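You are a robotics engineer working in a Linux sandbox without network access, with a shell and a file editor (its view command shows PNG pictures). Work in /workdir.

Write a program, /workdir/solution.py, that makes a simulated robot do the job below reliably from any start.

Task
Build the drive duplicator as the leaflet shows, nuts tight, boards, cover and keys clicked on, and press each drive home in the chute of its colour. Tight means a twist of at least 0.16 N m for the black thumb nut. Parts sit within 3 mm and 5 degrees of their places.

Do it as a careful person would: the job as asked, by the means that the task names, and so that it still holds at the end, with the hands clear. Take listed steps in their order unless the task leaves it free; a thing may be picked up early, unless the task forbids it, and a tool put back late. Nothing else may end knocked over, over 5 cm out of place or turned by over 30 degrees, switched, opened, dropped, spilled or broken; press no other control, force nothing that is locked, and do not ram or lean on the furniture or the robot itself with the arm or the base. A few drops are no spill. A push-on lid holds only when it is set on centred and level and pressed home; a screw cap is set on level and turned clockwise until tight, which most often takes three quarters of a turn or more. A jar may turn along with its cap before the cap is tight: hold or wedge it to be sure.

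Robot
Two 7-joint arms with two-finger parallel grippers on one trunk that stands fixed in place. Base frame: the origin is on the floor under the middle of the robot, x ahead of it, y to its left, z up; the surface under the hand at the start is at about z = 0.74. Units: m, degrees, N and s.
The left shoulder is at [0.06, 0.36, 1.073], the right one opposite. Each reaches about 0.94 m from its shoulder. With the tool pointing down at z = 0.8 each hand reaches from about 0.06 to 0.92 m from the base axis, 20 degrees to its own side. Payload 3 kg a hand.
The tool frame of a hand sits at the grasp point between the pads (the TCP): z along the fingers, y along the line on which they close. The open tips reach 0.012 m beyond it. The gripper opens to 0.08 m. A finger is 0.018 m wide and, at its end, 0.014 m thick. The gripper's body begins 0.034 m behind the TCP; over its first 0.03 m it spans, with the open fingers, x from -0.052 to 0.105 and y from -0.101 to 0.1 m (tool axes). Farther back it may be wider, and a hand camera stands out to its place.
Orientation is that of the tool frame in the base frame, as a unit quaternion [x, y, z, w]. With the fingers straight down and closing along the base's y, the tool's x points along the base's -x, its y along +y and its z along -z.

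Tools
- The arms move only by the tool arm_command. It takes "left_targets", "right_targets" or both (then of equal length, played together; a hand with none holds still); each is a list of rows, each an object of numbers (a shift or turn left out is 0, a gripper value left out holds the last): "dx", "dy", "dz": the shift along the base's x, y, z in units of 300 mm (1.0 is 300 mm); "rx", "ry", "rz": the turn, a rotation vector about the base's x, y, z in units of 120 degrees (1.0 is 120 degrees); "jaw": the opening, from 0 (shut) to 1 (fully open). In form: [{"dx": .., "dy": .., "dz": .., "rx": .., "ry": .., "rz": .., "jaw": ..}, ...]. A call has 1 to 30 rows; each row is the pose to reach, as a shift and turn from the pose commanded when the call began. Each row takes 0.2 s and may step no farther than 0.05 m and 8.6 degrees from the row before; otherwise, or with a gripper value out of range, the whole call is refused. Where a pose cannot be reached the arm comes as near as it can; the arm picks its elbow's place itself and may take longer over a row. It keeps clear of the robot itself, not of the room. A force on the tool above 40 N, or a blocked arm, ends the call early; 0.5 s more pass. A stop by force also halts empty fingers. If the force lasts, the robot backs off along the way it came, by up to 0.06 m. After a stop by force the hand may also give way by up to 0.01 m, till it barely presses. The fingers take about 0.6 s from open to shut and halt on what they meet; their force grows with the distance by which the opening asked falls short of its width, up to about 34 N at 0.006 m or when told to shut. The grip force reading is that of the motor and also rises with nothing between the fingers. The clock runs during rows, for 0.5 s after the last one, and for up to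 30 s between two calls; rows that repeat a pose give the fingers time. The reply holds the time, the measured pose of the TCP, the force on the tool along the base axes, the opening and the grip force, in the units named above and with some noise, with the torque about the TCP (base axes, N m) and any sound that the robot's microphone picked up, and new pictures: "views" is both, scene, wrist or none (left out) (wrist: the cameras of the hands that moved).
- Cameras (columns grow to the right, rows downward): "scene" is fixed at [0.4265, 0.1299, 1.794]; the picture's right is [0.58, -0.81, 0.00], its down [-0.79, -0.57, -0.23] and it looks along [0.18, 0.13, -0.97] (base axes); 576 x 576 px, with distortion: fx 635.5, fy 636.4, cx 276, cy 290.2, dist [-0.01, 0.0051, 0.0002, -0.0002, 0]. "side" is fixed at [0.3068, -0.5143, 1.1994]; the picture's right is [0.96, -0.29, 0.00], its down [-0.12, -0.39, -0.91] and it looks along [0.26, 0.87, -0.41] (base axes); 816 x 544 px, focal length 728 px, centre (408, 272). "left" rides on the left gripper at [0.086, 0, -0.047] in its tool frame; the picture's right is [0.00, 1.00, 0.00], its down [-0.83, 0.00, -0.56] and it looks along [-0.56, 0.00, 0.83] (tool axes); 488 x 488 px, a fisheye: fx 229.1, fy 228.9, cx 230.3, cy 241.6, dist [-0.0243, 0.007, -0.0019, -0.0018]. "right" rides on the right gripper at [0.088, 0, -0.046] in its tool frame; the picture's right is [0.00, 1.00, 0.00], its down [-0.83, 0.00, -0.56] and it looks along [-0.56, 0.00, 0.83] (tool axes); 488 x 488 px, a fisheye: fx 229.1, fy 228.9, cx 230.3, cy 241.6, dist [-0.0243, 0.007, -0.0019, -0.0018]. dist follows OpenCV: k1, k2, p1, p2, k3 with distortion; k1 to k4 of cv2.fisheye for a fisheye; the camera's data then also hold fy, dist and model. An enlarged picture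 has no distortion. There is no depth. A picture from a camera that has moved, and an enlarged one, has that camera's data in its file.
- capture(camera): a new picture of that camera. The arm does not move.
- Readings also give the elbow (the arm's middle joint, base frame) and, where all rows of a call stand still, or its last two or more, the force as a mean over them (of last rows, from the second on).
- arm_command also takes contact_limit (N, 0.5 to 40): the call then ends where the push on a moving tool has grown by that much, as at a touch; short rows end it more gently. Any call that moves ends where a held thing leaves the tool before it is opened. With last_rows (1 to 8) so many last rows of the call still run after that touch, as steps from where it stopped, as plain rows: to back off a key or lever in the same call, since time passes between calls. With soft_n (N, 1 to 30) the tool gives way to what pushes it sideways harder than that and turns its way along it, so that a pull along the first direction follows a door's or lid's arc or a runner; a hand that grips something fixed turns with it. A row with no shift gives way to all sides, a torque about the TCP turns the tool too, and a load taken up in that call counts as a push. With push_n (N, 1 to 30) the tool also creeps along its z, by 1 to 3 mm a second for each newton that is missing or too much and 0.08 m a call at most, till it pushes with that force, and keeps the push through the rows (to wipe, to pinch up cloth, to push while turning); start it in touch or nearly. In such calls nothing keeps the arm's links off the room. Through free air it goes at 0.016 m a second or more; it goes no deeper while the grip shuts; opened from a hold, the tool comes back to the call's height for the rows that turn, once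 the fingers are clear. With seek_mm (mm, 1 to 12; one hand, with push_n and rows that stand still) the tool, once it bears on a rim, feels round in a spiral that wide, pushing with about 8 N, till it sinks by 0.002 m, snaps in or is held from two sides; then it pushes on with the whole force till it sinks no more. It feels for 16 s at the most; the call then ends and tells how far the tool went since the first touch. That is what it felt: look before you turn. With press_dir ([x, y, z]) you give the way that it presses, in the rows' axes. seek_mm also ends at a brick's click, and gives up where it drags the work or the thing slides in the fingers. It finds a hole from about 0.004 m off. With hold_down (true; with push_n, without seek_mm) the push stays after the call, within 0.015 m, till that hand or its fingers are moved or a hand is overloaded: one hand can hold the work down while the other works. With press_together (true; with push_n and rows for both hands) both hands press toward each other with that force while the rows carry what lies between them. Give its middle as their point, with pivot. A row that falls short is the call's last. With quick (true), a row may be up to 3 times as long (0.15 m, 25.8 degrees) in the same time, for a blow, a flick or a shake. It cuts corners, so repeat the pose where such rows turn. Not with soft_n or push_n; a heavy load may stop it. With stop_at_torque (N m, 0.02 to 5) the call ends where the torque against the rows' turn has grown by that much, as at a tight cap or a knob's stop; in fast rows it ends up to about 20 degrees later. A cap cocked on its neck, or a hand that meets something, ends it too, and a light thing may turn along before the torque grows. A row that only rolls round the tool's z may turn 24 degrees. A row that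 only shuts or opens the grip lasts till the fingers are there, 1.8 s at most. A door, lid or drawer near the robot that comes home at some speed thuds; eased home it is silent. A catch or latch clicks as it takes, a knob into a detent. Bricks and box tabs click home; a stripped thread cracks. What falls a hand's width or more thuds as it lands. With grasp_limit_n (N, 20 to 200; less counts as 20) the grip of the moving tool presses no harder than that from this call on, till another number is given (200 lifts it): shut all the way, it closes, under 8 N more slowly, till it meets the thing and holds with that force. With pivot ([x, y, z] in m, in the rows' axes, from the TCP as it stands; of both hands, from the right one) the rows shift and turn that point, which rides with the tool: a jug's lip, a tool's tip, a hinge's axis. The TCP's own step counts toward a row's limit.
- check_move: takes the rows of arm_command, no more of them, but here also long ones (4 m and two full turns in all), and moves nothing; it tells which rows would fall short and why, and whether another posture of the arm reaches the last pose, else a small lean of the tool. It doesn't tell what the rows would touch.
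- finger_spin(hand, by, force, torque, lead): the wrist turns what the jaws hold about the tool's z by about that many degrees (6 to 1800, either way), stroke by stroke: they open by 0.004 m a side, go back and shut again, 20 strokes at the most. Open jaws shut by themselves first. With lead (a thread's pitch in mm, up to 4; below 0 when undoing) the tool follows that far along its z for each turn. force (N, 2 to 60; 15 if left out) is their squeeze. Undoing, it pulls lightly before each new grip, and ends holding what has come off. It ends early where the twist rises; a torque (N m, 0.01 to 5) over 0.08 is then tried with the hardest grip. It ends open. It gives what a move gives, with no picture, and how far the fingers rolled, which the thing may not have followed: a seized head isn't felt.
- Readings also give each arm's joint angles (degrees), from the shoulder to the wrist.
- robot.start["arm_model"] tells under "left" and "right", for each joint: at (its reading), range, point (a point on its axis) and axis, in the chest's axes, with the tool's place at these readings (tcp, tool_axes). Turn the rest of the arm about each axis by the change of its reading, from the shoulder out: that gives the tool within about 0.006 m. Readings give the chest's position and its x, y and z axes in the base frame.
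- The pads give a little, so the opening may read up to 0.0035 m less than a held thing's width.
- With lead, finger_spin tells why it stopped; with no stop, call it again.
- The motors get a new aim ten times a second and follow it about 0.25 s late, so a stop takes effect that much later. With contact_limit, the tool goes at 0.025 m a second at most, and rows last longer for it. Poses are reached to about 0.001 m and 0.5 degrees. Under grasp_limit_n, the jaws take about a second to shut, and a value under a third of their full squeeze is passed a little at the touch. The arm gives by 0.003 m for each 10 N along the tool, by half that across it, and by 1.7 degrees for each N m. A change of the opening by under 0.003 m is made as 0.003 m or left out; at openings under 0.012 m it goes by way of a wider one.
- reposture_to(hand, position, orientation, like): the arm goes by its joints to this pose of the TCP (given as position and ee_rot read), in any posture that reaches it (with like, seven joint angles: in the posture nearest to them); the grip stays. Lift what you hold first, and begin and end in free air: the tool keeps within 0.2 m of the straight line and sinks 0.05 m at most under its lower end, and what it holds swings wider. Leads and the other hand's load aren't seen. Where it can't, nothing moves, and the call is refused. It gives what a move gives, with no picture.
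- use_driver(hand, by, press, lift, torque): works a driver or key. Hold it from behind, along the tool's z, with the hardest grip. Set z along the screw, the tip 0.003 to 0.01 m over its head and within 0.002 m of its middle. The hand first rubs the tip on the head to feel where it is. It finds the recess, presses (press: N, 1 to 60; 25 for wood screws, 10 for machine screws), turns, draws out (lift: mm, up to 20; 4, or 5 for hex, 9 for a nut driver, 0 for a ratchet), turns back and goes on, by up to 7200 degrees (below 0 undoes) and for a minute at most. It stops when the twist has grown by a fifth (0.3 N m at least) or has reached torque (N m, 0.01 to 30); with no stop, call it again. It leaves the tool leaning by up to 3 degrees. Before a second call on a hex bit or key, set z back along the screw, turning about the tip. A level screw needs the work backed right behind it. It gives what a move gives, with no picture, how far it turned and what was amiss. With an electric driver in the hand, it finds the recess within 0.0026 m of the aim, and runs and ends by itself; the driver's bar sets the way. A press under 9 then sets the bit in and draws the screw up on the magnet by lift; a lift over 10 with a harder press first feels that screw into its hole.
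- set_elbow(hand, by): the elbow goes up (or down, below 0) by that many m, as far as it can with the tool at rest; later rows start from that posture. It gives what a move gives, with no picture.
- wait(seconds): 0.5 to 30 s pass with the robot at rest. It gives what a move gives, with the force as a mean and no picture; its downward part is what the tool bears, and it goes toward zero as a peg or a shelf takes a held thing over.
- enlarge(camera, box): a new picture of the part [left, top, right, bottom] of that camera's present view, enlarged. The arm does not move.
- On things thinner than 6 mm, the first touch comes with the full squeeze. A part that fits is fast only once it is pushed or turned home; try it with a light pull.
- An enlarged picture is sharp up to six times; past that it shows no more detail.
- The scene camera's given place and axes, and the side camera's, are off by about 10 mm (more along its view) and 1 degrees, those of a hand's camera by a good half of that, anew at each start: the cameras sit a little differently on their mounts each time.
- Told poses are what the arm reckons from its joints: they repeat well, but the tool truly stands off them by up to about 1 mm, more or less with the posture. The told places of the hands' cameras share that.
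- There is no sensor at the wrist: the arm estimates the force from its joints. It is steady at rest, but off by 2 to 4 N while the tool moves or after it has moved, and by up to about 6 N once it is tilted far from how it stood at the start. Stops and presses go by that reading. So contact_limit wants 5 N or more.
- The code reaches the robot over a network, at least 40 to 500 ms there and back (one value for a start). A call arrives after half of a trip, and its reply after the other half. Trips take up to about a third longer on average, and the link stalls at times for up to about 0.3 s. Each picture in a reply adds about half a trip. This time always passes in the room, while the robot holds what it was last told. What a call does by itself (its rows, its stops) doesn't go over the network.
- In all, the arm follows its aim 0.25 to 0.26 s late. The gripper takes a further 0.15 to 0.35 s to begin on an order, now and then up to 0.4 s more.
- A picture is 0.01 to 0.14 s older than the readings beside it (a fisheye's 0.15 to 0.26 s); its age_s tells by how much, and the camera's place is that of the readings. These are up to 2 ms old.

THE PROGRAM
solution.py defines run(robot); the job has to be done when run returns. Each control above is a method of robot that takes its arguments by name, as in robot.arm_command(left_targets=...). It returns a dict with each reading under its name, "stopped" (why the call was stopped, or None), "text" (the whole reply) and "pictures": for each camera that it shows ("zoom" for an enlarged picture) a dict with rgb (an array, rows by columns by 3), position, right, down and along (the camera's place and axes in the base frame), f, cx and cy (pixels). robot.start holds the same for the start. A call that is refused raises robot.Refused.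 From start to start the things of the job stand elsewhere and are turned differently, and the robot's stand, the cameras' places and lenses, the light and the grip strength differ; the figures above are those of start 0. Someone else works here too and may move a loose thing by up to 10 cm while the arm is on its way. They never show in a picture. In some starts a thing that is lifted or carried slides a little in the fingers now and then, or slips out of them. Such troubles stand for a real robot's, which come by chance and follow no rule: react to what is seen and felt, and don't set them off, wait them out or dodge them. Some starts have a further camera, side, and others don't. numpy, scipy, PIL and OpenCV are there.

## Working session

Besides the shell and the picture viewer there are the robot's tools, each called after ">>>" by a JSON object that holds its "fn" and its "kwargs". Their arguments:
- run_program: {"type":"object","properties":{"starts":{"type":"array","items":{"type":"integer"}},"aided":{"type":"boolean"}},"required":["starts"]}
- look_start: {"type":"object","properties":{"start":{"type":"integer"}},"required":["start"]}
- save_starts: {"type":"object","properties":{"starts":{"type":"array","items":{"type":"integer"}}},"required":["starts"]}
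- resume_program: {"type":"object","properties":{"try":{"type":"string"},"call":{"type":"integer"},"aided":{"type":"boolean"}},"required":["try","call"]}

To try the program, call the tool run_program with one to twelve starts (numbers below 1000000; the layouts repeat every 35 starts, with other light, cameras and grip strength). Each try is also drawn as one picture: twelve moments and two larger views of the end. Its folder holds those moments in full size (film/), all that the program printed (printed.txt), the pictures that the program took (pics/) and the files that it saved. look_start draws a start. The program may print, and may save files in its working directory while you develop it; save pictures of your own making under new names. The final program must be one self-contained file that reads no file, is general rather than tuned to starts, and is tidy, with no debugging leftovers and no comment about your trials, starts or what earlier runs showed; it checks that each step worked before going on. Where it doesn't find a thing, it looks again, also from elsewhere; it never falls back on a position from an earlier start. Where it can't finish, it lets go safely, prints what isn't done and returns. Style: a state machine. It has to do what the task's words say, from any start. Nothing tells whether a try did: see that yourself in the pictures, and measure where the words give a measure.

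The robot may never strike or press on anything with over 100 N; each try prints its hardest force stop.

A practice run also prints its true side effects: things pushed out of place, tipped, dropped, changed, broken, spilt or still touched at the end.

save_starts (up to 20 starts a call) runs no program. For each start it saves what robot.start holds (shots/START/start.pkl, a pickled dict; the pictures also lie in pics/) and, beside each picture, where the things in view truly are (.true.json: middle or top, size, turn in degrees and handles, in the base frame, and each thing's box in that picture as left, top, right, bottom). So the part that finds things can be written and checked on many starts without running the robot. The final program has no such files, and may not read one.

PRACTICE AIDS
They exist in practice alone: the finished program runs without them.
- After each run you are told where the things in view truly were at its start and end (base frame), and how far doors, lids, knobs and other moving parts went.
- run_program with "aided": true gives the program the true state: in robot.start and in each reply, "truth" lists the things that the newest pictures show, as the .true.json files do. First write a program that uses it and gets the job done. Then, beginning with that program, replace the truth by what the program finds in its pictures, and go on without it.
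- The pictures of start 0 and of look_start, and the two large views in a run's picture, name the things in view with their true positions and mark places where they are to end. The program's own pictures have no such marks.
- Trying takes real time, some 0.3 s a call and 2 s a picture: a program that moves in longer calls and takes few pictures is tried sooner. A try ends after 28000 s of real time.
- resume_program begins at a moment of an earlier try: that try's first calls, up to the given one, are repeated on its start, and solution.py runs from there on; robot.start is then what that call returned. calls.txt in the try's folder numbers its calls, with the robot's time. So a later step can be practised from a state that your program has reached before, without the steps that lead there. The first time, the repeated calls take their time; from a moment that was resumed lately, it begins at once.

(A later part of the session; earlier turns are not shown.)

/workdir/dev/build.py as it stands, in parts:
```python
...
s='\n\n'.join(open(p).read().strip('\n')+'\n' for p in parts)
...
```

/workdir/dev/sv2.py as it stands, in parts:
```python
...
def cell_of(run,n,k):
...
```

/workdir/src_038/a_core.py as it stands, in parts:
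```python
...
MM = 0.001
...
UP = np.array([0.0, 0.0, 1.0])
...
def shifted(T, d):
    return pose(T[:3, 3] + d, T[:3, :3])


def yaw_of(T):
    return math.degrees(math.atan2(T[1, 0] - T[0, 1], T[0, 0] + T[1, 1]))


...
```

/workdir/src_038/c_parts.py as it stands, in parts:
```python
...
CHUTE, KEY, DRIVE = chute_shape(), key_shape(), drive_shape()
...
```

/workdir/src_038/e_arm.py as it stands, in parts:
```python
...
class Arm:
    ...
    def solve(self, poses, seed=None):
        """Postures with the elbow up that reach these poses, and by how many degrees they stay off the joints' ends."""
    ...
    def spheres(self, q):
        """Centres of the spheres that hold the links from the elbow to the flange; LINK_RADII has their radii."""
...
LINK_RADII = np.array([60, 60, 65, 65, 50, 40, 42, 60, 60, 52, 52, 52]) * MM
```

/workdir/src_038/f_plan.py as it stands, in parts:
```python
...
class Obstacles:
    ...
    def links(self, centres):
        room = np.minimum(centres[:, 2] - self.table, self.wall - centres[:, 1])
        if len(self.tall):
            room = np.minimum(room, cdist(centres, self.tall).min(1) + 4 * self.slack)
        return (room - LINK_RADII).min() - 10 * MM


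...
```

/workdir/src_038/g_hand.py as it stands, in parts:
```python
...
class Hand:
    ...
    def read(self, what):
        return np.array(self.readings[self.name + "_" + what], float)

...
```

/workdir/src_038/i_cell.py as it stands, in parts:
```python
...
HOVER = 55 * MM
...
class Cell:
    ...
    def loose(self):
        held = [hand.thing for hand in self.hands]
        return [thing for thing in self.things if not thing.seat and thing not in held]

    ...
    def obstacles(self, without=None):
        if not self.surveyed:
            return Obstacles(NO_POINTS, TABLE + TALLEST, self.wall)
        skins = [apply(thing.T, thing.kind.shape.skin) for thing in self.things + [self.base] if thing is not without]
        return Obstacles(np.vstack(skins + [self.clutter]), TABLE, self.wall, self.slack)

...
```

```bash
cd /workdir; grep -n '^==' runs/039_start87/log.txt | cut -c1-170 | head -40; sed -n 280,312p runs/039_start87/log.txt | cut -c1-220; sed -n 331,356p runs/039_start87/log.txt | cut -c1-200; ls runs/039_start87 | head -60
```

```text
56:== connector board -> front connector board left cost 1.15 w 26.00 at [ 2.  0. 15.] z [-0.21  0.   -0.98] askew 0 call 195 pic 108 t 457
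86:== connector board -> rear connector board left cost 1.52 w 26.00 at [ 0.  0. 14.] z [ 0.  0. -1.] askew 0 call 237 pic 124 t 496
119:== connector board -> rear connector board left cost 1.51 w 26.00 at [ 0.  0. 14.] z [ 0.  0. -1.] askew 0 call 296 pic 148 t 545
149:== orange chute -> orange chute left cost 0.31 w 35.00 at [ 0.  0. 48.] z [ 0.  0. -1.] askew 0 call 338 pic 164 t 589
169:== teal chute -> teal chute left cost 3.24 w 4.00 at [-53.  -2.  49.] z [ 0.    0.14 -0.99] askew 0 call 369 pic 178 t 616
192:== clamp bar -> left clamp bar left cost 2.02 w 64.00 at [ 0.  0. 19.] z [ 0.  0. -1.] askew 0 call 405 pic 194 t 652
212:== clamp bar -> right clamp bar left cost 3.70 w 64.00 at [ 5.  0. 21.] z [-0.41  0.   -0.91] askew 0 call 429 pic 201 t 679
236:== thumb nut -> left thumb nut left cost 0.32 w 23.50 at [ 0.  0. 14.] z [ 0.  0. -1.] askew 0 call 461 pic 212 t 720
273:== teal drive -> spot left cost 2.88 w 26.00 at [ -6.   0. 140.] z [ 0.5   0.   -0.87] askew 0 call 629 pic 221 t 1049
294:== thumb nut -> spot right cost 11.09 w 23.50 at [ 7.  0. 16.] z [-0.54  0.   -0.84] askew 0 call 651 pic 225 t 1081
332:== teal drive -> spot left cost 0.38 w 26.00 at [  0.   0. 138.] z [ 0.  0. -1.] askew 0 call 720 pic 252 t 1159
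351:== thumb nut/L0 -> spot left cost 0.77 w 23.50 at [ 2. -0. 18.] z [-0.26  0.   -0.97] askew 0 call 739 pic 255 t 1185
433:== teal drive -> spot left cost 0.38 w 26.00 at [  0.   0. 138.] z [ 0.  0. -1.] askew 0 call 957 pic 371 t 1528
453:== thumb nut/L0 -> spot right cost 0.76 w 23.50 at [ 1. -0. 19.] z [-0.16  0.   -0.99] askew 0 call 977 pic 374 t 1555
494:== thumb nut/L0 -> spot left cost 11.80 w 23.50 at [-3.  0. 18.] z [ 0.45  0.   -0.89] askew 0 call 1050 pic 401 t 1830
526:== thumb nut/L0 -> spot left cost 13.53 w 23.50 at [-3.  0. 18.] z [ 0.45  0.   -0.89] askew 0 call 1114 pic 428 t 2107
568:== thumb nut/L0 -> spot right cost 16.18 w 23.50 at [-5.  0. 16.] z [ 0.78 -0.   -0.63] askew 0 call 1209 pic 475 t 2252
677:== orange drive -> spot left cost 1.12 w 26.00 at [ -4.   0. 140.] z [ 0.34  0.   -0.94] askew 0 call 1446 pic 579 t 2592
701:== thumb nut -> spot right cost 30.81 w 23.50 at [ 6.  0. 16.] z [-0.5   0.   -0.87] askew 8 call 1471 pic 583 t 2632
727:== thumb nut -> right thumb nut right cost 0.33 w 23.50 at [ 0.  0. 14.] z [ 0.  0. -1.] askew 0 call 1497 pic 586 t 2667
757:== switch board -> switch board left cost 3.95 w 52.60 at [26. -2. 28.] z [ 0.    0.21 -0.98] askew 0 call 1649 pic 592 t 3025
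788:== display -> display right cost 1.03 w 18.00 at [ 0.  0. 20.] z [ 0.  0. -1.] askew 0 call 1686 pic 602 t 3074
817:== cover -> spot left cost 14.99 w 39.00 at [ 0.  0. 16.] z [ 0.  0. -1.] askew 0 call 1722 pic 613 t 3131
840:== cover -> cover left cost 7.63 w 39.00 at [68.  0. 16.] z [-0.5   0.   -0.87] askew 0 call 1745 pic 616 t 3166
874:== yellow key -> yellow key left cost 0.74 w 15.00 at [ 0.  0. 14.] z [ 0.  0. -1.] askew 0 call 1787 pic 628 t 3231
900:== white key -> white key left cost 0.77 w 15.00 at [ 0.  0. 14.] z [ 0.  0. -1.] askew 0 call 1820 pic 639 t 3278
933:== red key -> red key left cost 1.26 w 15.00 at [-2.  0. 15.] z [ 0.21  0.   -0.98] askew 0 call 1864 pic 655 t 3324
960:== orange drive -> orange drive left cost 0.28 w 26.00 at [  0.   0. 138.] z [ 0.  0. -1.] askew 0 call 1898 pic 666 t 3363
1000:== teal drive -> teal drive left cost 2.76 w 26.00 at [  0.   0. 138.] z [ 0.  0. -1.] askew 0 call 1946 pic 677 t 3427
   #636 834.4 l arm_  [826.5 -53.  940.2] F [-0.4 -1.7 -0.4] w35.8 g0 
   #637 837.9 l arm_ {'contact_limit': 7.0} [826.6 -52.3 885.3] F [-0.1 -3.1  0.8] w35.8 g0 
   #638 839.3 l arm_  [826.5 -52.3 885.6] F [-0.2 -3.4  1. ] w26.2 g40 
   #639 841.2 l arm_  [827.2 -52.8 940.1] F [-1.3 -2.9 -7.1] w26.2 g40 
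   #640 842.8 l repo  [ 810.6  -42.6 1098.9] F [ 0.5 -3.  -7.2] w26.2 g40 
   #641 845.2 l repo  [ 605.   -74.2 1100.5] F [-1.1 -0.9 -6.6] w26.2 g40 
   #642 847.5 l repo  [ 399.1 -104.7 1100. ] F [-1.3 -1.  -6.6] w26.2 g40 
   #643 849.2 l repo  [ 399.6 -104.3  900.4] F [-1.8 -0.8 -5.6] w26.2 g40 
  down [0.55 0.48 0.34 0.4  0.34 0.36] true-est [ 0.5 -0.1 -1.1] y0.5 foot19.0 inB [ 274. -251.   19.] y-135.0
   #647 852.4 l arm_  [ 399.9 -102.7  901.2] F [-1.8 -1.4 -5.6] w26.2 g40 
   #648 854.9 l arm_ {'contact_limit': 7.0} [ 399.7 -103.1  881.6] F [-2.5 -2.3 -3. ] w26.2 g40  STOP: stopped in row 6 (left hand): the force on the tool changed by as much as was asked; the c
   #649 856.9 l arm_  [ 399.7 -102.4  880.8] F [-3.4 -2.3 -0.1] w36.0 g0 
   #650 857.8 l arm_  [ 401.1 -103.9  884.1] F [-2.4 -0.9 -1.8] w36.0 g0 
   #651 858.9 l arm_  [ 400.8 -103.7  938.8] F [-2.1 -0.6 -1.1] w36.0 g0 
== thumb nut -> spot right cost 11.09 w 23.50 at [ 7.  0. 16.] z [-0.54  0.   -0.84] askew 0 call 651 pic 225 t 1081
   #652 865.8 l repo  [ 325.2  138.6 1079. ] F [-0.3 -1.4 -0.9] w36.0 g0 
   #653 868.5 l repo  [ 250.   380.2 1220.1] F [-0.2 -2.5 -0.8] w36.0 g0 
   #654 870.7 r repo  [ 471.1 -370.8 1060.2] F [ 0.6 -1.1  0.3] w79.9 g0 
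   #655 872.7 r repo  [ 692.3 -261.5  940.8] F [ 0.1 -1.2  1.1] w79.9 g0 
   #656 875.5 r repo  [ 912.6 -153.   821.5] F [-2.2 -0.3  1.9] w79.9 g0 
   #657 877.0 r arm_  [ 912.7 -153.1  821.5] F [-2.2 -0.3  1.8] w33.6 g0 
  sight 0.72 0.82 true-est [ 0.4  0.1 -0.6] y0.0 foot0.0
  level true-est [0.5 0.1 0. ] y0.0 foot0.0 inB [322. 270.   0.] y-38.0
   #659 878.2 r arm_  [ 911.2 -151.5  821.4] F [-0.4 -0.7  2.2] w33.6 g0 
   #660 880.5 r arm_ {'contact_limit': 7.0} [ 910.9 -151.5  803. ] F [ 0.  -1.8  3.1] w33.6 g0  STOP: stopped in row 8 (right hand): the force on the tool changed by as much as was asked; the 
!! TROUBLE in pick : the fingers met something on their way down to the thumb nut
   #663 883.9 r arm_  [ 910.7 -151.4  855.8] F [-1.5  0.4  0.5] w33.6 g0 
   #664 886.7 r repo  [ 690.6 -260.3  964.5] F [-0.4  0.5  0.9] w33.6 g0 
   #665 888.7 r repo  [ 470.2 -370.4 1072.3] F [ 1.2 -0.2  0.7] w33.6 g0 
   #666 890.7 r repo  [ 249.6 -479.9 1179.7] F [ 0.4 -0.2  0.5] w33.6 g0 
!! leads [[450.0, -87.0], [858.0, -36.0], [859.0, -108.0], [753.0, 202.0], [557.0, -36.0], [911.0, -83.0]] for ['thumb nut']
   #669 894.4 r repo  [ 494.1 -334.6 1122.7] F [-1.  -1.1  1.2] w33.6 g0 
   #670 897.2 r repo  [ 737.9 -190.9 1066.5] F [-0.6 -1.4  1.3] w33.6 g0 
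!! after recover: [('black thumb nut', [675, 261, 772], 136.0, 0), ('black thumb nut', [917, -149, 746], -128.0, 0)] missing []
== teal drive -> spot left cost 0.38 w 26.00 at [  0.   0. 138.] z [ 0.  0. -1.] askew 0 call 720 pic 252 t 1159
   #721 965.4 r repo  [ 318.  -322.3 1041.5] F [0.5 0.4 0.5] w79.7 g0 
   #722 967.4 r repo  [ 250.1 -480.2 1179.8] F [1.6 1.4 0.4] w79.7 g0 
   #723 969.6 l repo  [ 322.2  139.7 1075.9] F [-0.7 -1.4 -0.5] w36.0 g0 
   #724 972.1 l repo  [395.4 -99.9 933.1] F [-0.5 -1.6 -0.1] w36.0 g0 
   #725 973.1 l arm_  [395.4 -99.9 932.9] F [-0.5 -1.7 -0.1] w36.0 g0 
  sight 0.96 0.91 true-est [-1.   0.5 -0.6] y1.0 foot0.0
  level true-est [-1.   0.5 -0.6] y1.0 foot0.0 inB [ 272. -251.    0.] y-134.0
   #727 974.4 l arm_  [396.3 -99.6 932.8] F [-1.4 -1.9 -0.3] w36.0 g0 
   #728 977.9 l arm_ {'contact_limit': 7.0} [396.3 -99.7 878.6] F [-0.5 -2.1  0.1] w36.0 g0 
   #729 979.3 l arm_  [396.1 -99.7 878.8] F [-0.7 -1.6  1.8] w26.2 g40 
   #730 980.6 l arm_  [395.9 -99.2 933.8] F [-1.  -2.2 -6.6] w26.2 g39 
   #731 982.3 l repo  [395.3  40.7 898. ] F [-0.6 -2.8 -5.9] w26.2 g40 
  down [ 0.21  0.18  0.16  0.03 -0.09  0.42] true-est [-0.3 -0.4 -0.5] y0.3 foot19.0 inB [ 133. -252.   19.] y-90.0
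   #735 986.4 l arm_  [394.9  39.7 898. ] F [-2.2 -2.6 -7.4] w26.2 g40 
   #736 988.9 l arm_ {'contact_limit': 7.0} [394.6  40.5 878.9] F [-1.2 -1.3 -7. ] w26.2 g40  STOP: stopped in row 6 (left hand): the force on the tool changed by as much as was asked; the c
   #737 990.9 l arm_  [395.6  39.3 879.2] F [-0.8 -1.4 -0.4] w36.0 g0 
   #738 991.8 l arm_  [395.2  39.3 883.1] F [-0.9 -2.1 -1.3] w36.0 g0 
   #739 992.9 l arm_  [394.9  39.8 938. ] F [ 0.1 -2.6 -1.8] w36.0 g0 
== thumb nut/L0 -> spot left cost 0.77 w 23.50 at [ 2. -0. 18.] z [-0.26  0.   -0.97] askew 0 call 739 pic 255 t 1185
   #740 999.8 l repo  [ 425.9 -144.   832.3] F [-1.3 -0.7  0.3] w36.0 g0 
   #741 1001.4 l arm_  [ 426.  -144.1  832. ] F [-0.8 -2.  -0.2] w33.1 g0 
  sight 0.09 0.47 true-est [239.6 406.6   7.6] y146.6 foot26.0
!! TROUBLE in sight : the thumb nut is not where it was
   #744 1004.1 l arm_  [ 426.2 -144.1  886.9] F [-1.6 -1.6 -0.4] w33.1 g0 
calls.txt
cell01.pkl
cell02.pkl
cell03.pkl
cell04.pkl
cell05.pkl
cell06.pkl
cell07.pkl
cell08.pkl
cell09.pkl
cell10.pkl
cell11.pkl
cell12.pkl
cell13.pkl
cell14.pkl
cell15.pkl
cell16.pkl
cell17.pkl
cell18.pkl
cell19.pkl
cell20.pkl
cell21.pkl
cell22.pkl
cell23.pkl
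cell24.pkl
cell25.pkl
cell26.pkl
cell27.pkl
cell28.pkl
cell29.pkl
cell30.pkl
cell31.pkl
film
film.png
log.txt
over01.png
over02.png
over03.png
over04.png
over05.png
over06.png
over07.png
over08.png
over09.png
p000_survey.pkl
p001_survey.pkl
p002_survey.pkl
p003_survey.pkl
p004_survey.pkl
p005_survey.pkl
p006_survey.pkl
p007_survey.pkl
p008_survey.pkl
p009_survey.pkl
p010_survey.pkl
p011_survey.pkl
p012_survey.pkl
p013_survey.pkl
p014_survey.pkl
p015_survey.pkl
```

```bash
cd /workdir; cat src/f_plan.py src/g_hand.py
```

```text
# ---------------------------------------------------------------- what stands where, and how the hand gets past it

HAND_BOXES = MM * np.array([[(-19, -102, -45), (19, 102, -34)], [(-24, -104, -110), (24, 104, -45)],
                            [(-53, -30, -110), (45, 30, -45)], [(45, -20, -95), (108, 20, -48)]])
HAND_CORNERS = np.array([(x, y, z) for box in HAND_BOXES for x in box[:, 0] for y in box[:, 1] for z in box[:, 2]])
FINGER_BONUS = 3 * MM
LEAST_ROOM, AMPLE_ROOM = 3.2 * MM, 14 * MM
RELEASE, SLACK = 3 * MM, 5 * MM


def box_room(points, low, high):
    d = np.maximum(low - points, points - high)
    return np.linalg.norm(np.maximum(d, 0), axis=-1) + np.minimum(d.max(-1), 0)


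def hand_room(points, opening, slack):
    """How far the hand is from these points, given in the tool's frame. The fingers may come nearer than the rest."""
    x, y, z = points.T
    across = np.abs(y) - opening / 2
    thickness = 13.5 * MM + 0.2 * (12 * MM - z)
    d = np.stack([np.abs(x) - 9 * MM, np.maximum(-across, across - thickness),
                  np.maximum(z - 12 * MM, -36 * MM - z)])
    room = np.linalg.norm(np.maximum(d, 0), axis=0) + np.minimum(d.max(0), 0) + FINGER_BONUS
    return min([room.min()] + [box_room(points, *box).min() + slack for box in HAND_BOXES])


class Thing:
    def __init__(self, kind, T):
        self.kind, self.T, self.seat, self.relays, self.perched = kind, T, None, 0, False


class Obstacles:
    """Points that the arm keeps away from, together with the table and the wall on the left.

    With slack, the hand's body and the links may use up the margins that their models have."""

    def __init__(self, points, table, wall, slack=0.0):
        self.points, self.table, self.wall, self.slack = points, table, wall, slack
        self.tall = points[points[:, 2] > table + 0.06]

    def near(self, T, reach):
        close = np.abs(self.points[:, :2] - T[:2, 3]).max(1) < reach
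        return self.points[close & (self.points[:, 2] > T[2, 3] - reach + 0.1)]

    def hand(self, T, opening, load=None):
        """The room round the hand at the pose T, and round its load (a shape and its pose in the tool's frame)."""
        corners = apply(T, HAND_CORNERS)
        room = min(corners[:, 2].min() - self.table, self.wall - corners[:, 1].max() - SLACK + self.slack)
        points = self.near(T, 0.17)
        if len(points):
            room = min(room, hand_room(apply(inv(T), points), opening, self.slack))
        if load:
            shape, at = load[0], T @ load[1]
            corners = apply(at, shape.corners)
            room = min(room, corners[:, 2].min() - self.table, self.wall - corners[:, 1].max())
            points = self.near(at, 0.15)
            if len(points):
                room = min(room, box_room(apply(inv(at), points), shape.low, shape.high).min())
        return room

    def links(self, centres):
        room = np.minimum(centres[:, 2] - self.table, self.wall - centres[:, 1])
        if len(self.tall):
            room = np.minimum(room, cdist(centres, self.tall).min(1) + 4 * self.slack)
        return (room - LINK_RADII).min() - 10 * MM


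def pose_costs(arm, poses, rise):
    """What it costs in reach to go down by rise to each of these poses, and the postures at them."""
    q, low = arm.solve(poses)
    _, high = arm.solve([shifted(T, rise * UP) for T in poses], q)
    ends = np.minimum(low, high)
    return q, np.where(ends > 3, 4 * np.exp(-ends / 8) + (q[:, 4] / 90) ** 2, np.inf)


def room_cost(arm, q, obstacles, opening, rise):
    """What it costs in room to go straight to the posture q from the point that lies the vector rise away."""
    centres, T = arm.spheres(q)
    room = obstacles.links(centres[0])
    for up in (0, 0.15, 0.4, 0.7, 1):
        room = min(room, obstacles.hand(shifted(T[0], up * rise), opening))
        if room < LEAST_ROOM:
            return np.inf
    return 3 * math.exp((LEAST_ROOM - room) / (2 * MM))


class Approach:
    """How one hand can come down, in each of these grips, on a part that has one of the poses in places.

    The room is worked out only as needed. Tool poses at which something went wrong before cost more."""

    def __init__(self, hand, grips, places, obstacles, rise, picking, mishaps):
        self.hand, self.grips, self.places = hand, grips, places
        self.obstacles, self.rise, self.picking, self.known = obstacles, rise, picking, {}
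        poses = np.array([at @ (grip.first if picking else grip.T) for grip in grips for at in places])
        q, costs = pose_costs(hand.arm, poses, rise)
        if picking:
            costs[[apply(at, grip.tips)[:, 2].min() < min(TABLE, at[2, 3]) - 0.5 * MM
                   for grip in grips for at in places]] = np.inf
        for T in mishaps:
            costs += 3 * (np.linalg.norm((poses - T)[:, :2] * (1, 1, 1, 25), axis=(1, 2)) < 0.5)
        self.postures, self.costs = q.reshape(len(grips), -1, 7), costs.reshape(len(grips), -1)

    def best(self, number):
        """The cost, the part's pose and the posture of the best way to come down in this grip."""
        if number not in self.known:
            grip, best = self.grips[number], (np.inf, None, None)
            opening = grip.opening if self.picking else grip.width + RELEASE
            for i in np.argsort(self.costs[number]):
                cost, q = self.costs[number, i], self.postures[number, i]
                if cost < best[0]:
                    axis = self.places[i][:3, :3] @ grip.axis if self.picking else UP
                    cost += room_cost(self.hand.arm, q, self.obstacles, opening, self.rise * axis)
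                    best = min(best, (cost, self.places[i], q), key=lambda way: way[0])
            self.known[number] = best
        return self.known[number]


class Plan:
    """The cheapest grip in which a hand can both pick a thing up and put it down."""

    def __init__(self, thing, pick, put, bar=np.inf):
        self.thing, self.hand, self.rise, self.cost = thing, pick.hand, put.rise, np.inf
        own = np.array([grip.cost for grip in pick.grips])
        bounds = own + pick.costs.min(1) + put.costs.min(1)
        for i in np.argsort(bounds):
            if bounds[i] < min(bar, self.cost) and pick.best(i)[0] < np.inf:
                cost = own[i] + pick.best(i)[0] + put.best(i)[0]
                if cost < self.cost:
                    self.cost, self.grip = cost, pick.grips[i]
                    (_, self.start, self.first), (_, self.goal, self.last) = pick.best(i), put.best(i)


def cheapest(thing, picks, puts, bar=np.inf):
    """The best of the hands' plans that costs less than bar, or None."""
    best = None
    for pick, put in zip(picks, puts):
        plan = Plan(thing, pick, put, bar)
        if plan.cost < bar:
            best, bar = plan, plan.cost
    return best


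def way(arm, q0, q1):
    """Postures that take the tool from q0 to q1 along a straight line, turning about the upright."""
    share = np.linspace(0, 1, 13)[:, None]
    along = arm.chain(q0 + share * (q1 - q0))[2]
    yaw = np.unwrap([yaw_of(T[:3, :3] @ DOWN) for T in along], period=360)
    A, B = (pose(along[i, :3, 3], rot_z(-yaw[i]) @ along[i, :3, :3]) for i in (0, -1))
    lean = math.degrees(math.acos(min(1.0, -max(A[2, 2], B[2, 2]))))
    n = math.ceil(max(np.linalg.norm(B[:3, 3] - A[:3, 3]) / 0.3, abs(yaw[-1] - yaw[0]) * lean / 3500,
                      np.abs(q1 - q0)[:6].max() / 70, 0.1))
    share = np.arange(1, n + 1) / n
    poses = [blend(A, B, s) for s in share]
    for T, s in zip(poses, share):
        T[:3, :3] = rot_z(yaw[0] + s * (yaw[-1] - yaw[0])) @ T[:3, :3]
    even = q0 + share[:, None] * (q1 - q0)
    q, ends = arm.solve(poses, even)
    good = (ends > 2) & (np.abs(q - even).max(1) < 50)
    good[-1] = False
    return np.where(good[:, None], q, even)


def way_room(arm, postures, obstacles, opening, load):
    steps = [np.linspace(a, b, 2 + int(np.abs(b - a).max() / 5)) for a, b in zip(postures, postures[1:])]
    return min(min(obstacles.links(centres), obstacles.hand(T, opening, load))
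               for centres, T in zip(*arm.spheres(np.vstack(steps))))


def stepped(arm, q, height=0.0, left=np.inf):
    """The posture with the tool at least that high and at most that far left, drawn in as far as need be."""
    T = arm.chain(q)[2][0]
    shift = np.array([0, min(0, left - T[1, 3]), max(0, height - T[2, 3])])
    if np.linalg.norm(shift) < 15 * MM:
        return q
    inward = unit((arm.shoulder - T[:3, 3]) * [1, 1, 0])
    there, ends = arm.solve([shifted(T, shift + d * inward) for d in np.arange(8) * 0.02], q)
    return there[np.argmax(ends > 3)] if np.any(ends > 3) else q


def detour(arm, q0, q1):
    """A posture halfway from q0 to q1 but farther out, which keeps the elbow from swinging behind the shoulder."""
    T = arm.chain((q0 + q1) / 2)[2][0]
    q, ends = arm.solve(shifted(T, 0.15 * unit((T[:3, 3] - arm.shoulder) * [1, 1, 0])), (q0 + q1) / 2)
    return q[0] if ends[0] > 3 else (q0 + q1) / 2


def route(arm, q0, q1, obstacles, opening, load):
    """The postures by which the tool gets from q0 to q1 as low and as straight as is safe, or None.

    If need be, it draws away from the wall before it turns, or goes round farther out."""
    tightest = min(way_room(arm, [q, q], obstacles, opening, load) for q in (q0, q1))
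    best, most = None, min(0, tightest) - 3 * MM
    for direct, off_wall in ((True, 0), (True, 0.2), (False, 0), (False, 0.2)):
        for height in (0, 0.09, 0.13, 0.17, 0.21, 0.26, 0.31, 0.36):
            ends = [stepped(arm, q, obstacles.table + height) for q in (q0, q1)]
            first, last = (stepped(arm, q, left=obstacles.wall - off_wall) for q in ends)
            if off_wall and first is ends[0] and last is ends[1]:
                break
            stops = [ends[0], first] + ([] if direct else [detour(arm, first, last)]) + [last, ends[1]]
            postures = [q for a, b in zip(stops, stops[1:]) if a is not b for q in way(arm, a, b)]
            postures = [ends[0]] * (ends[0] is not q0) + postures + [q1] * (ends[1] is not q1)
            room = way_room(arm, [q0] + postures, obstacles, opening, load)
            if room >= min(25 * MM, 0.8 * tightest):
                return postures
            if room > most:
                best, most = postures, room
    return best
# ---------------------------------------------------------------- one hand with its camera

def finger_shape():
    """One finger, standing on its side: x away from the other finger, y along the tool's z."""
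    s = Shape()
    s.solids.append(Solid([(0, -45), (27, -45), (14, 12), (0, 12)], -10.5, 10.5))
    return s.done()


def palm_shape():
    s = Shape()
    s.solids.append(Solid(rectangle(-20, 20, -102, 102), -110, -34))
    return s.done()


def pads_shape():
    """The edges of the black pads that the camera sees when the fingers are open."""
    s, front = Shape(0.7), (1, 0, 0)
    s.solids = PALM.solids
    for side in (-1, 1):
        s.edge((8.8, side * 49, -3.5), (8.8, side * 49, 8), front, front)
        s.edge((8.8, side * 41, 9.3), (8.8, side * 48, 9.3), front, front)
        s.edge((7.5, side * 48.8, -5), (-7, side * 48.8, -5), -UP, -UP)
        s.edge((-8.8, side * 41, -5.25), (-8.8, side * 47.5, -5.25), -UP, -UP)
    return s.done()


GIVE = 0.4 * MM
TOUCH = 7.0
FINGER, PALM = finger_shape(), palm_shape()
PADS = pads_shape()
FINGER_AXES = np.array([[0.0, 0, 1], [1, 0, 0], [0, 1, 0]])


class Trouble(Exception):
    """A step did not go as it should."""


class Hand:
    def __init__(self, robot, name, readings):
        self.robot, self.name, self.readings = robot, name, readings
        self.arm = Arm(name, robot.start)
        self.lens = View(robot.start["pictures"][name])
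        self.mount = inv(self.pose) @ self.lens.told
        self.fix, self.grey, self.levels = np.eye(4), PLATE_TONES, [TABLE]
        self.aim, self.jaw = self.pose, OPEN
        self.thing, self.grip, self.hold, self.clicks = None, None, None, 0

    def read(self, what):
        return np.array(self.readings[self.name + "_" + what], float)

    @property
    def pose(self):
        return pose(self.read("position"), Rotation.from_quat(self.read("ee_rot")).as_matrix())

    @property
    def posture(self):
        return self.read("joint angles")

    @property
    def width(self):
        return float(self.read("grip_width"))

    @property
    def load(self):
        return (self.thing.kind.shape, self.hold) if self.thing else None

    def call(self, control, **arguments):
        try:
            reply = getattr(self.robot, control)(**arguments)
        except self.robot.Refused as refusal:
            raise Trouble(f"{control} was refused: {refusal}")
        self.readings.update(reply)
        self.clicks += len(re.findall(r"heard:.*(snap|click)", reply["text"]))
        return reply

    def move(self, *goals, step=30 * MM, turn=7.0, rest=0, **options):
        """Goes straight through these poses; a number among them is an opening. Gives why it stopped short, or None."""
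        path = [(self.aim, self.jaw)]
        for goal in goals:
            start, jaw = path[-1]
            if np.ndim(goal):
                length = np.linalg.norm(goal[:3, 3] - start[:3, 3])
                n = math.ceil(max(length / step, angle_between(start, goal) / turn, 0.1))
                path += [(blend(start, goal, (i + 1) / n), jaw) for i in range(n)]
            else:
                path.append((start, float(np.clip(goal, 0, OPEN))))
        path = path[1:] + path[-1:] * rest
        for first in range(0, len(path), 30):
            rows = []
            for T, self.jaw in path[first:first + 30]:
                numbers = np.r_[(T[:3, 3] - self.aim[:3, 3]) / 0.3, np.degrees(rotvec(T @ inv(self.aim))) / 120,
                                self.jaw / OPEN]
                rows.append(dict(zip(("dx", "dy", "dz", "rx", "ry", "rz", "jaw"), numbers.tolist())))
            stopped = self.call("arm_command", **{self.name + "_targets": rows}, **options)["stopped"]
            self.aim = self.pose if stopped or "push_n" in options else T
            if stopped:
                return stopped
        return None

    def lift(self, by, **options):
        return self.move(shifted(self.aim, by * UP), **options)

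    def descend(self, T, axis=UP):
        """Goes level to above the pose T, and gently down to it along axis. Gives why it stopped short, or None."""
        above = shifted(T, max(0.0, self.aim[2, 3] - T[2, 3]) * axis / axis[2])
        return self.move(above) or self.move(T, step=4 * MM, contact_limit=TOUCH)

    def push(self, force):
        """Presses down harder and harder, until a click or this force, and eases off again.

        The arm gives outward under the load, so its aim is led inward as it goes down."""
        start, idle, depth = self.aim, self.read("ft_force")[2], 0.0
        down = 0.28 * unit((self.arm.shoulder - start[:3, 3]) * [1, 1, 0]) - UP
        while not self.clicks and depth < 35 * MM:
            missing = force - (self.read("ft_force")[2] - np.clip(idle, -3, 3))
            depth += np.clip(missing, 1, 12) * GIVE
            if self.move(shifted(start, depth * down), step=2 * MM, rest=2) or missing < 1:
                break
        self.move(pose(self.pose[:3, 3], start[:3, :3]), step=4 * MM, rest=1)

    def feel(self):
        """Bears lightly on the part and feels round for the way in. The closing touch takes the push off."""
        self.move(rest=2, push_n=10, press_dir=[0, 0, -1], seek_mm=4)
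        self.lift(-8 * MM, step=2 * MM, contact_limit=5)

    def twist(self, end, stroke, loose, torque):
        """Grips, turns clockwise by stroke to the pose end, and opens. Gives whether this torque ended the turn."""
        self.move(end @ place(yaw=-stroke), 0, turn=17)
        stopped = self.move(end, turn=12, stop_at_torque=torque)
        self.move(loose, rest=1)
        return "torque" in (stopped or "")

    def swing(self, q, splits=2):
        """Goes by the joints to the posture q, if need be in stages. Gives why it stopped short, or None."""
        T = self.arm.chain(q)[2][0]
        try:
            stopped = self.call("reposture_to", hand=self.name, position=T[:3, 3].tolist(), like=list(map(float, q)),
                                orientation=Rotation.from_matrix(T[:3, :3]).as_quat().tolist())["stopped"]
        except Trouble:
            if not splits:
                raise
            return self.swing((self.posture + q) / 2, splits - 1) or self.swing(q, splits - 1)
        self.aim = self.pose
        return stopped

    def settle(self):
        self.call("wait", seconds=0.5)

    def view(self, picture):
        view = View(picture)
        view.T, view.tool, view.grey = view.told @ self.fix, view.told @ inv(self.mount), self.grey
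        view.screens = [(PALM, view.tool, MM)] + [
            (FINGER, view.tool @ place(yaw=yaw) @ pose((0, self.width / 2, 0), FINGER_AXES), 0.7 * MM) for yaw in HALF]
        self.aim = view.tool
        return view

    def capture(self):
        return self.view(self.call("capture", camera=self.name)["pictures"][self.name])

    def enlarge(self, middle, half):
        half = int(np.clip(half, 41, 170))
        x, y = np.clip(middle, half, self.lens.size - half).astype(int).tolist()
        return self.view(self.call("enlarge", camera=self.name, box=[x - half, y - half, x + half, y + half])
                         ["pictures"]["zoom"])

    def look(self, points, margin=6 * MM, widest=200):
        """Enlarged pictures that together show these points, none over widest pixels of the camera's own."""
        self.lens.T = self.pose @ self.mount @ self.fix
        uv = self.lens.project(points)
        edge = margin * self.lens.f[0] / np.linalg.norm(points - self.lens.T[:3, 3], axis=1).min()
        span = np.ptp(uv, axis=0) + 1
        tile = ((uv - uv.min(0)) / span * np.ceil(span / widest)).astype(int) @ [1, 100]
        return [self.enlarge((part.min(0) + part.max(0)) / 2, np.ptp(part, axis=0).max() / 2 + edge)
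                for part in (uv[tile == number] for number in np.unique(tile)) if len(part) > len(uv) / 30]
```

```bash
cd /workdir; cat dev/sv2.py; sed -n 1,200p dev/e0.py; grep -n "^121[2-4]\|^ *121[2-4]" runs/039_start87/calls.txt | cut -c1-600
```

```text
exec(open('/workdir/dev/feas2.py').read().split("if __name__")[0])
import hashlib,os
class St: pass
SURVEYS=[(22,n) for n in (9,10,11,12,13,14,15)]+[(23,n) for n in (17,20,22,23,27)]+[(26,n) for n in (16,18,19,21,24,25,26)]+[(28,n) for n in range(28,35)]+[(32,n) for n in (35,37,38,39,40,42,43)]
def hands_of(run,n):
    f=f'/workdir/runs/{run:03d}_start{n}/cell01.pkl'
    if os.path.exists(f): return pickle.load(open(f,'rb'))['hands']
    st=Fake(n).start
    return pickle.load(open('/workdir/dev/cache/%s.pkl'%hashlib.md5(repr(np.round(np.r_[st['left_position'],st['right_position'],st['pictures']['scene']['position']],3).tolist()).encode()).hexdigest()[:10],'rb'))['hands']
def rec(f):
    r=pickle.load(open(f,'rb'))
    if r['pic']['rgb'].ndim<3: r['pic']['rgb']=cv2.imdecode(r['pic']['rgb'],1)
    r['v']=View(r['pic']); r['v'].T=r['v'].told@r['fix']; r['v'].tool=r['tool']; r['v'].screens=[(PALM if a else FINGER,T,g) for a,T,g in r['screens']]
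    return r
def pics(run,n,nums,H=None):
    H=H or hands_of(run,n); out=[]
    for k in nums:
        r=rec(glob.glob(f'/workdir/runs/{run:03d}_start{n}/p{k:03d}_*.pkl')[0]); fix,grey=H[r['cam']=='right']
        r['v'].T=r['v'].told@fix; r['v'].grey=grey; out.append(r)
    return out
def stations_of(run,n):
    R=pics(run,n,range(72)); out=[]
    for k in range(0,72,12):
        s=St(); s.wholes=[R[k+i]['v'] for i in (0,10,11)]; s.zooms=[r['v'] for r in R[k+1:k+10]]; out.append(s)
    return out
def true_things(n): return [Thing(NAMES[t['name']],pose([*t['centre'][:2],t['foot_top_z'][0]],rot_z(t['yaw']))) for t in truth(n%35) if t['name'] in NAMES]
def cell_of(run,n,k):
    D=f'/workdir/runs/{run:03d}_start{n}/'; C=pickle.load(open(D+'cell%02d.pkl'%k,'rb')); C1=pickle.load(open(D+'cell01.pkl','rb'))
    cell=Cell(Fake(n%35)); K={k.name:k for k in NAMES.values()}; th=[]
    for name,T,seat,relays,perched in C['things']:
        kind=K[name.split('/')[0]]
        if '/' in name: kind=[l for l in LIES if l.part is kind][int(name[-1])]
        t=Thing(kind,T); t.seat,t.relays,t.perched=None if seat is None else SEATS[seat],relays,perched; th.append(t)
    cell.base,*cell.things=th; cell.clutter,cell.wall,cell.surveyed,cell.mishaps=C1['clutter'],C['wall'],True,C['mishaps']
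    return cell,[SEATS[i] for i in C['seats']]

1212:1212 1723.2 s reposture_to
1213:1213 1725.6 s reposture_to
1214:1214 1726.9 s reposture_to
```

```bash
cd /workdir; cat dev/build.py; ls dev; cat > /tmp/a.py <<'E'
exec(open("/workdir/dev/sv2.py").read())
for k in range(8,22):
    cell,seats=cell_of(39,87,k)
    print(k,[s.name for s in seats],[(t.kind.name,np.round(t.T[:3,3]*1000).tolist(),round(yaw_of(t.T))) for t in cell.loose() if t.kind.shape is DRIVE or 'nut' in t.kind.name])
E
python3 /tmp/a.py
```

```text
import sys,glob,re
parts=sorted(glob.glob('/workdir/src/*.py'))
if len(sys.argv)>1:
    parts=parts+['/workdir/dev/hooks.py']+[a for a in sys.argv[1:] if a.endswith('.py')]
s='\n\n'.join(open(p).read().strip('\n')+'\n' for p in parts)
if len(sys.argv)==1: s=re.sub(r'(?m)^ +self\.(report|spin)\(.*\n','',s)
open('/workdir/solution.py','w').write(s)
B2.pkl
B4.pkl
E1.pkl
E8.pkl
al.py
b1.py
b2.py
b3.py
b4.py
build.py
bundle.py
cache
cal0.py
cal_13_0.pkl
cal_13_1.pkl
cal_13_10.pkl
cal_13_12.pkl
cal_13_15.pkl
cal_13_22.pkl
cal_13_26.pkl
cal_13_31.pkl
cal_13_33.pkl
cal_13_4.pkl
clampyaw.py
dr.py
ds.py
e0.py
e1.py
e10.py
e11.py
e12.py
e13.py
e14.py
e15.py
e16.py
e17.py
e18.py
e19.py
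e2.py
e3.py
e4.py
e5.py
e6.py
e7.py
e8.py
e9.py
er.py
exp_lib.py
feas.py
feas2.py
found13.pkl
full.py
holes0.pkl
holes1.pkl
hooks.py
ld.py
lg.sh
m1.py
mkcache.py
models.py
mont.py
show.py
sight
sightall.pkl
sm.sh
spins.py
stat.py
sub.py
sv.py
sv2.py
t1.py
t10.py
t11.py
t12.py
t13.py
t14.py
t15.py
t16.py
t17.py
t18.py
t19.py
t2.py
t20.py
t21.py
t22.py
t3.py
t30.py
t31.py
t32.py
t33.py
t34.py
t4.py
t40.py
t41.py
t42.py
t43.py
t44.py
t45.py
t46.py
t47.py
t48.py
t49.py
t5.py
t50.py
t51.py
t52.py
t53.py
t54.py
t55.py
t56.py
t57.py
t58.py
t59.py
t6.py
t60.py
t61.py
t62.py
t63.py
t64.py
t65.py
t66.py
t67.py
t68.py
t69.py
t7.py
t70.py
t71.py
t72.py
t73.py
t74.py
t75.py
t76.py
t77.py
t78.py
t79.py
t8.py
t80.py
t81.py
t9.py
truth.py
tune.py
8 ['left thumb nut', 'right thumb nut'] [('orange drive', [782.0, -79.0, 745.0], -68), ('teal drive', [830.0, -58.0, 745.0], -68), ('thumb nut', [919.0, -152.0, 740.0], 0), ('thumb nut', [511.0, 101.0, 740.0], 0)]
9 ['right thumb nut'] [('orange drive', [782.0, -79.0, 745.0], -68), ('teal drive', [830.0, -58.0, 745.0], -68), ('thumb nut', [919.0, -152.0, 740.0], 0)]
10 ['right thumb nut'] [('orange drive', [782.0, -79.0, 745.0], -68), ('teal drive', [395.0, -100.0, 740.0], 135), ('thumb nut', [919.0, -152.0, 740.0], 0)]
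11 ['right thumb nut'] [('orange drive', [780.0, -77.0, 745.0], -67), ('teal drive', [395.0, -100.0, 740.0], 135), ('thumb nut', [424.0, -143.0, 758.0], -14)]
12 ['right thumb nut'] [('orange drive', [780.0, -77.0, 745.0], -67), ('teal drive', [395.0, 40.0, 740.0], 180), ('thumb nut', [424.0, -143.0, 758.0], -14)]
13 ['right thumb nut'] [('orange drive', [780.0, -77.0, 745.0], -67), ('teal drive', [396.0, 41.0, 740.0], -180), ('thumb nut', [818.0, -33.0, 748.0], -65)]
14 ['right thumb nut'] [('orange drive', [783.0, -79.0, 744.0], -68), ('teal drive', [397.0, 40.0, 740.0], -180), ('thumb nut', [468.0, 51.0, 748.0], -112)]
15 ['right thumb nut'] [('orange drive', [783.0, -79.0, 744.0], -68), ('teal drive', [395.0, -100.0, 740.0], 135), ('thumb nut', [468.0, 51.0, 748.0], -112)]
16 ['right thumb nut'] [('orange drive', [783.0, -79.0, 744.0], -68), ('teal drive', [397.0, -103.0, 741.0], 135), ('thumb nut', [425.0, -67.0, 753.0], -104)]
17 ['right thumb nut'] [('orange drive', [783.0, -79.0, 744.0], -68), ('teal drive', [396.0, -99.0, 741.0], 135), ('thumb nut', [425.0, -68.0, 753.0], -109)]
18 ['right thumb nut'] [('orange drive', [783.0, -79.0, 744.0], -68), ('teal drive', [397.0, -100.0, 741.0], 136), ('thumb nut', [437.0, -96.0, 756.0], 176)]
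19 ['right thumb nut'] [('orange drive', [783.0, -79.0, 744.0], -68), ('teal drive', [397.0, -99.0, 741.0], 135), ('thumb nut', [429.0, -68.0, 759.0], -105)]
20 ['right thumb nut'] [('orange drive', [782.0, -78.0, 744.0], -68), ('teal drive', [397.0, -101.0, 740.0], 136), ('thumb nut', [917.0, -150.0, 741.0], -3)]
21 ['right thumb nut'] [('orange drive', [395.0, -300.0, 740.0], -45), ('teal drive', [397.0, -101.0, 740.0], 136), ('thumb nut', [917.0, -150.0, 741.0], -3)]
```

```bash
cd /workdir; cat > /tmp/a.py <<'E'
exec(open("/workdir/dev/sv2.py").read())
np.set_printoptions(precision=3,suppress=True)
cell,seats=cell_of(39,87,19)
plan,seat=cell.plan(seats)
hand=plan.hand
print(hand.name,plan.cost,plan.grip.opening)
T=shifted(plan.start @ plan.grip.first, HOVER * UP)
print(T)
poses = [shifted(T, rise * MM * UP) for rise in range(0, 70, 10)]
postures, ends = hand.arm.solve(poses, plan.first)
ob=cell.obstacles(None)
print(ends)
print([round(ob.hand(p,0.0797)*1000,1) for p in poses])
print([round(ob.hand(p,0.033)*1000,1) for p in poses])
print([round(ob.links(hand.arm.spheres(q)[0][0])*1000,1) for q in postures])
for z in (.95,.92,.9,.887,.87,.85):
    P=T.copy();P[2,3]=z
    q=hand.arm.solve([P],plan.first)[0][0]
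    print(z,round(ob.hand(P,0.0797)*1000,1),round(ob.links(hand.arm.spheres(q)[0][0])*1000,1))
print(hand.arm.spheres(q)[0][0],LINK_RADII)
print('--- nut')
cell,seats=cell_of(39,87,10)
plan,seat=cell.plan(seats)
hand=plan.hand
G=plan.start@plan.grip.first
print(G,plan.cost,plan.first)
ob=cell.obstacles(plan.thing)
for z in (0,.01,.02,.03,.04,.05):
    P=shifted(G,z*UP); q=hand.arm.solve([P],plan.first)
    print(z,round(ob.hand(P,0.0336)*1000,1),round(ob.links(hand.arm.spheres(q[0][0])[0][0])*1000,1),q)
print(hand.arm.spheres(q[0][0])[0][0])
E
python3 /tmp/a.py; cat src/e_arm.py
```

```text
right 16.17517595404269 0.0335
[[-0.163 -0.966 -0.203  0.43 ]
 [-0.603  0.26  -0.754 -0.062]
 [ 0.781  0.    -0.625  0.83 ]
 [ 0.     0.     0.     1.   ]]
[62.568 63.714 64.836 65.935 67.009 67.521 67.52 ]
[np.float64(5.7), np.float64(5.5), np.float64(5.8), np.float64(6.1), np.float64(5.7), np.float64(3.6), np.float64(5.7)]
[np.float64(25.6), np.float64(25.6), np.float64(25.7), np.float64(25.7), np.float64(18.9), np.float64(14.1), np.float64(16.9)]
[np.float64(73.7), np.float64(76.6), np.float64(80.1), np.float64(84.1), np.float64(88.8), np.float64(93.5), np.float64(98.8)]
0.95 53.2 138.0
0.92 25.4 117.0
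0.9 11.9 104.5
0.887 4.9 97.2
0.87 5.7 88.8
0.85 5.8 80.1
[[ 0.186 -0.143  1.287]
 [ 0.26  -0.21   1.289]
 [ 0.302 -0.09   1.276]
 [ 0.337 -0.052  1.214]
 [ 0.315 -0.008  1.164]
 [ 0.311  0.035  1.11 ]
 [ 0.328  0.061  1.07 ]
 [ 0.368  0.082  1.027]
 [ 0.433  0.05   1.045]
 [ 0.479  0.12   1.001]
 [ 0.468  0.079  0.967]
 [ 0.458  0.041  0.936]] [0.06  0.06  0.065 0.065 0.05  0.04  0.042 0.06  0.06  0.052 0.052 0.052]
--- nut
[[ 0.826  0.174  0.537  0.913]
 [ 0.145 -0.985  0.095 -0.153]
 [ 0.545 -0.001 -0.838  0.756]
 [ 0.     0.     0.     1.   ]] 11.022364996907879 [  13.993   85.823   -0.776   35.855   -3.432   25.377 -173.128]
0 2.3 -9.9 (array([[  13.993,   85.823,   -0.776,   35.855,   -3.432,   25.377, -173.128]]), array([7.855]))
0.01 12.3 -9.3 (array([[  14.027,   82.723,   -0.819,   40.113,   -3.49 ,   24.219, -173.036]]), array([12.113]))
0.02 13.0 -9.2 (array([[  14.054,   80.272,   -0.844,   43.172,   -3.517,   23.611, -172.996]]), array([15.172]))
0.03 12.9 -8.0 (array([[  14.077,   78.144,   -0.86 ,   45.628,   -3.528,   23.282, -172.982]]), array([17.628]))
0.04 13.1 -5.0 (array([[  14.096,   76.246,   -0.868,   47.655,   -3.528,   23.154, -172.988]]), array([19.655]))
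0.05 13.6 -0.5 (array([[  14.11 ,   74.492,   -0.869,   49.409,   -3.524,   23.153, -173.004]]), array([21.409]))
[[ 0.365 -0.233  1.077]
 [ 0.389 -0.33   1.079]
 [ 0.489 -0.253  1.1  ]
 [ 0.554 -0.238  1.055]
 [ 0.581 -0.18   1.024]
 [ 0.62  -0.135  0.988]
 [ 0.659 -0.121  0.96 ]
 [ 0.711 -0.124  0.927]
 [ 0.732 -0.196  0.932]
 [ 0.783 -0.176  1.009]
 [ 0.812 -0.171  0.963]
 [ 0.839 -0.166  0.921]]
# ---------------------------------------------------------------- the arm's joints and links

class Arm:
    """One arm's kinematics. Its methods take and give many postures (rows of seven angles in degrees) at once."""

    def __init__(self, hand, start):
        model = start["arm_model"][hand]
        chest = pose(start["chest position"], np.array(start["chest axes"]).T)
        self.side = 1 if hand == "left" else -1
        self.zero = np.array(model["at"], float)
        self.low, self.high = np.array(model["range"], float).T
        self.axis = unit(np.array(model["axis"]) @ chest[:3, :3].T)
        self.point = apply(chest, model["point"])
        u, _, vt = np.linalg.svd(np.array(model["tool_axes"]).T)
        self.tool = chest @ pose(model["tcp"], u @ vt)
        self.shoulder = self.point[0]

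    def chain(self, q):
        """The joints' places, their axes and the tool's pose."""
        turn = np.radians(np.atleast_2d(q) - self.zero)
        R, p = np.tile(np.eye(3), (len(turn), 1, 1)), np.zeros((len(turn), 3))
        places, axes = [], []
        for axis, point, angle in zip(self.axis, self.point, turn.T[:, :, None, None]):
            places.append(R @ point + p)
            axes.append(R @ axis)
            K = np.cross(np.eye(3), axis)
            R = R @ (np.eye(3) + np.sin(angle) * K + (1 - np.cos(angle)) * (K @ K))
            p = places[-1] - R @ point
        T = np.tile(np.eye(4), (len(turn), 1, 1))
        T[:, :3, :3], T[:, :3, 3] = R, p
        return np.stack(places, 1), np.stack(axes, 1), T @ self.tool

    def solve(self, poses, seed=None):
        """Postures with the elbow up that reach these poses, and by how many degrees they stay off the joints' ends."""
        poses = np.asarray(poses).reshape(-1, 4, 4)
        if seed is None:
            out = poses[:, :3, 3] - 0.21 * poses[:, :3, 2] - self.shoulder
            bearing = np.degrees(np.arctan2(out[:, 1], out[:, 0]))
            across = poses[:, :3, 1] - poses[:, :3, 2] * (poses[:, 2, 1] / (poses[:, 2, 2] - 1))[:, None]
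            yaw = np.degrees(np.arctan2(-across[:, 0], across[:, 1]))
            q = np.tile([0.0, 10, 0, 110, 0, 60, 0], (len(poses), 1))
            q[:, 0], q[:, 6] = -self.side * bearing, wrap(self.side * (yaw - bearing) + 45) - 45
        else:
            q = np.array(np.broadcast_to(seed, (len(poses), 7)), float)
        for _ in range(20):
            places, axes, T = self.chain(q)
            turn = Rotation.from_matrix(poses[:, :3, :3] @ T[:, :3, :3].transpose(0, 2, 1)).as_rotvec()
            miss = np.hstack([poses[:, :3, 3] - T[:, :3, 3], 0.3 * turn])
            if np.abs(miss).max() < 0.02 * MM:
                break
            J = np.concatenate([np.cross(axes, T[:, None, :3, 3] - places), 0.3 * axes], 2)
            inverse = J @ np.linalg.inv(J.transpose(0, 2, 1) @ J + 5e-5 * np.eye(6))
            step = (inverse @ miss[:, :, None])[:, :, 0]
            idle = unit(np.eye(7)[2] - (inverse @ J[:, 2, :, None])[:, :, 0])
            slope = np.sum(idle * SPRINGS * (np.radians(q) + step), 1) / (np.sum(idle ** 2 * SPRINGS, 1) + 0.2)
            step -= idle * slope[:, None]
            q += np.degrees(step / np.maximum(1, 2.5 * np.abs(step).max(1, keepdims=True)))
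            q[:, 3] = np.maximum(q[:, 3], STRETCHED)
        ends = np.minimum(q - self.low, self.high - q)
        ends[:, 3] = np.minimum(ends[:, 3], q[:, 3] - STRETCHED)
        return q, np.where(np.abs(miss).max(1) < 0.5 * MM, ends.min(1), -1.0)

    def spheres(self, q):
        """Centres of the spheres that hold the links from the elbow to the flange; LINK_RADII has their radii."""
        places, axes, T = self.chain(q)
        elbow, wrist, pin = places[:, 3], places[:, 5], axes[:, 3]
        along, bulge = -self.side * axes[:, 4], -self.side * axes[:, 5]
        z = T[:, :3, 2]
        flange = T[:, :3, 3] - 0.207 * z
        return np.stack([elbow + 0.05 * pin, elbow - 0.05 * pin, wrist - 0.3 * along, wrist - 0.22 * along,
                         wrist - 0.17 * along + 0.05 * bulge, wrist - 0.11 * along + 0.085 * bulge,
                         wrist - 0.06 * along + 0.09 * bulge, wrist + 0.075 * bulge, wrist,
                         flange - 0.035 * z, flange + 0.02 * z, flange + 0.07 * z], 1), T


STRETCHED = 28.0
SPRINGS = np.array([0, 0, 1, 0, 0.15, 0, 0])
LINK_RADII = np.array([60, 60, 65, 65, 50, 40, 42, 60, 60, 52, 52, 52]) * MM
```

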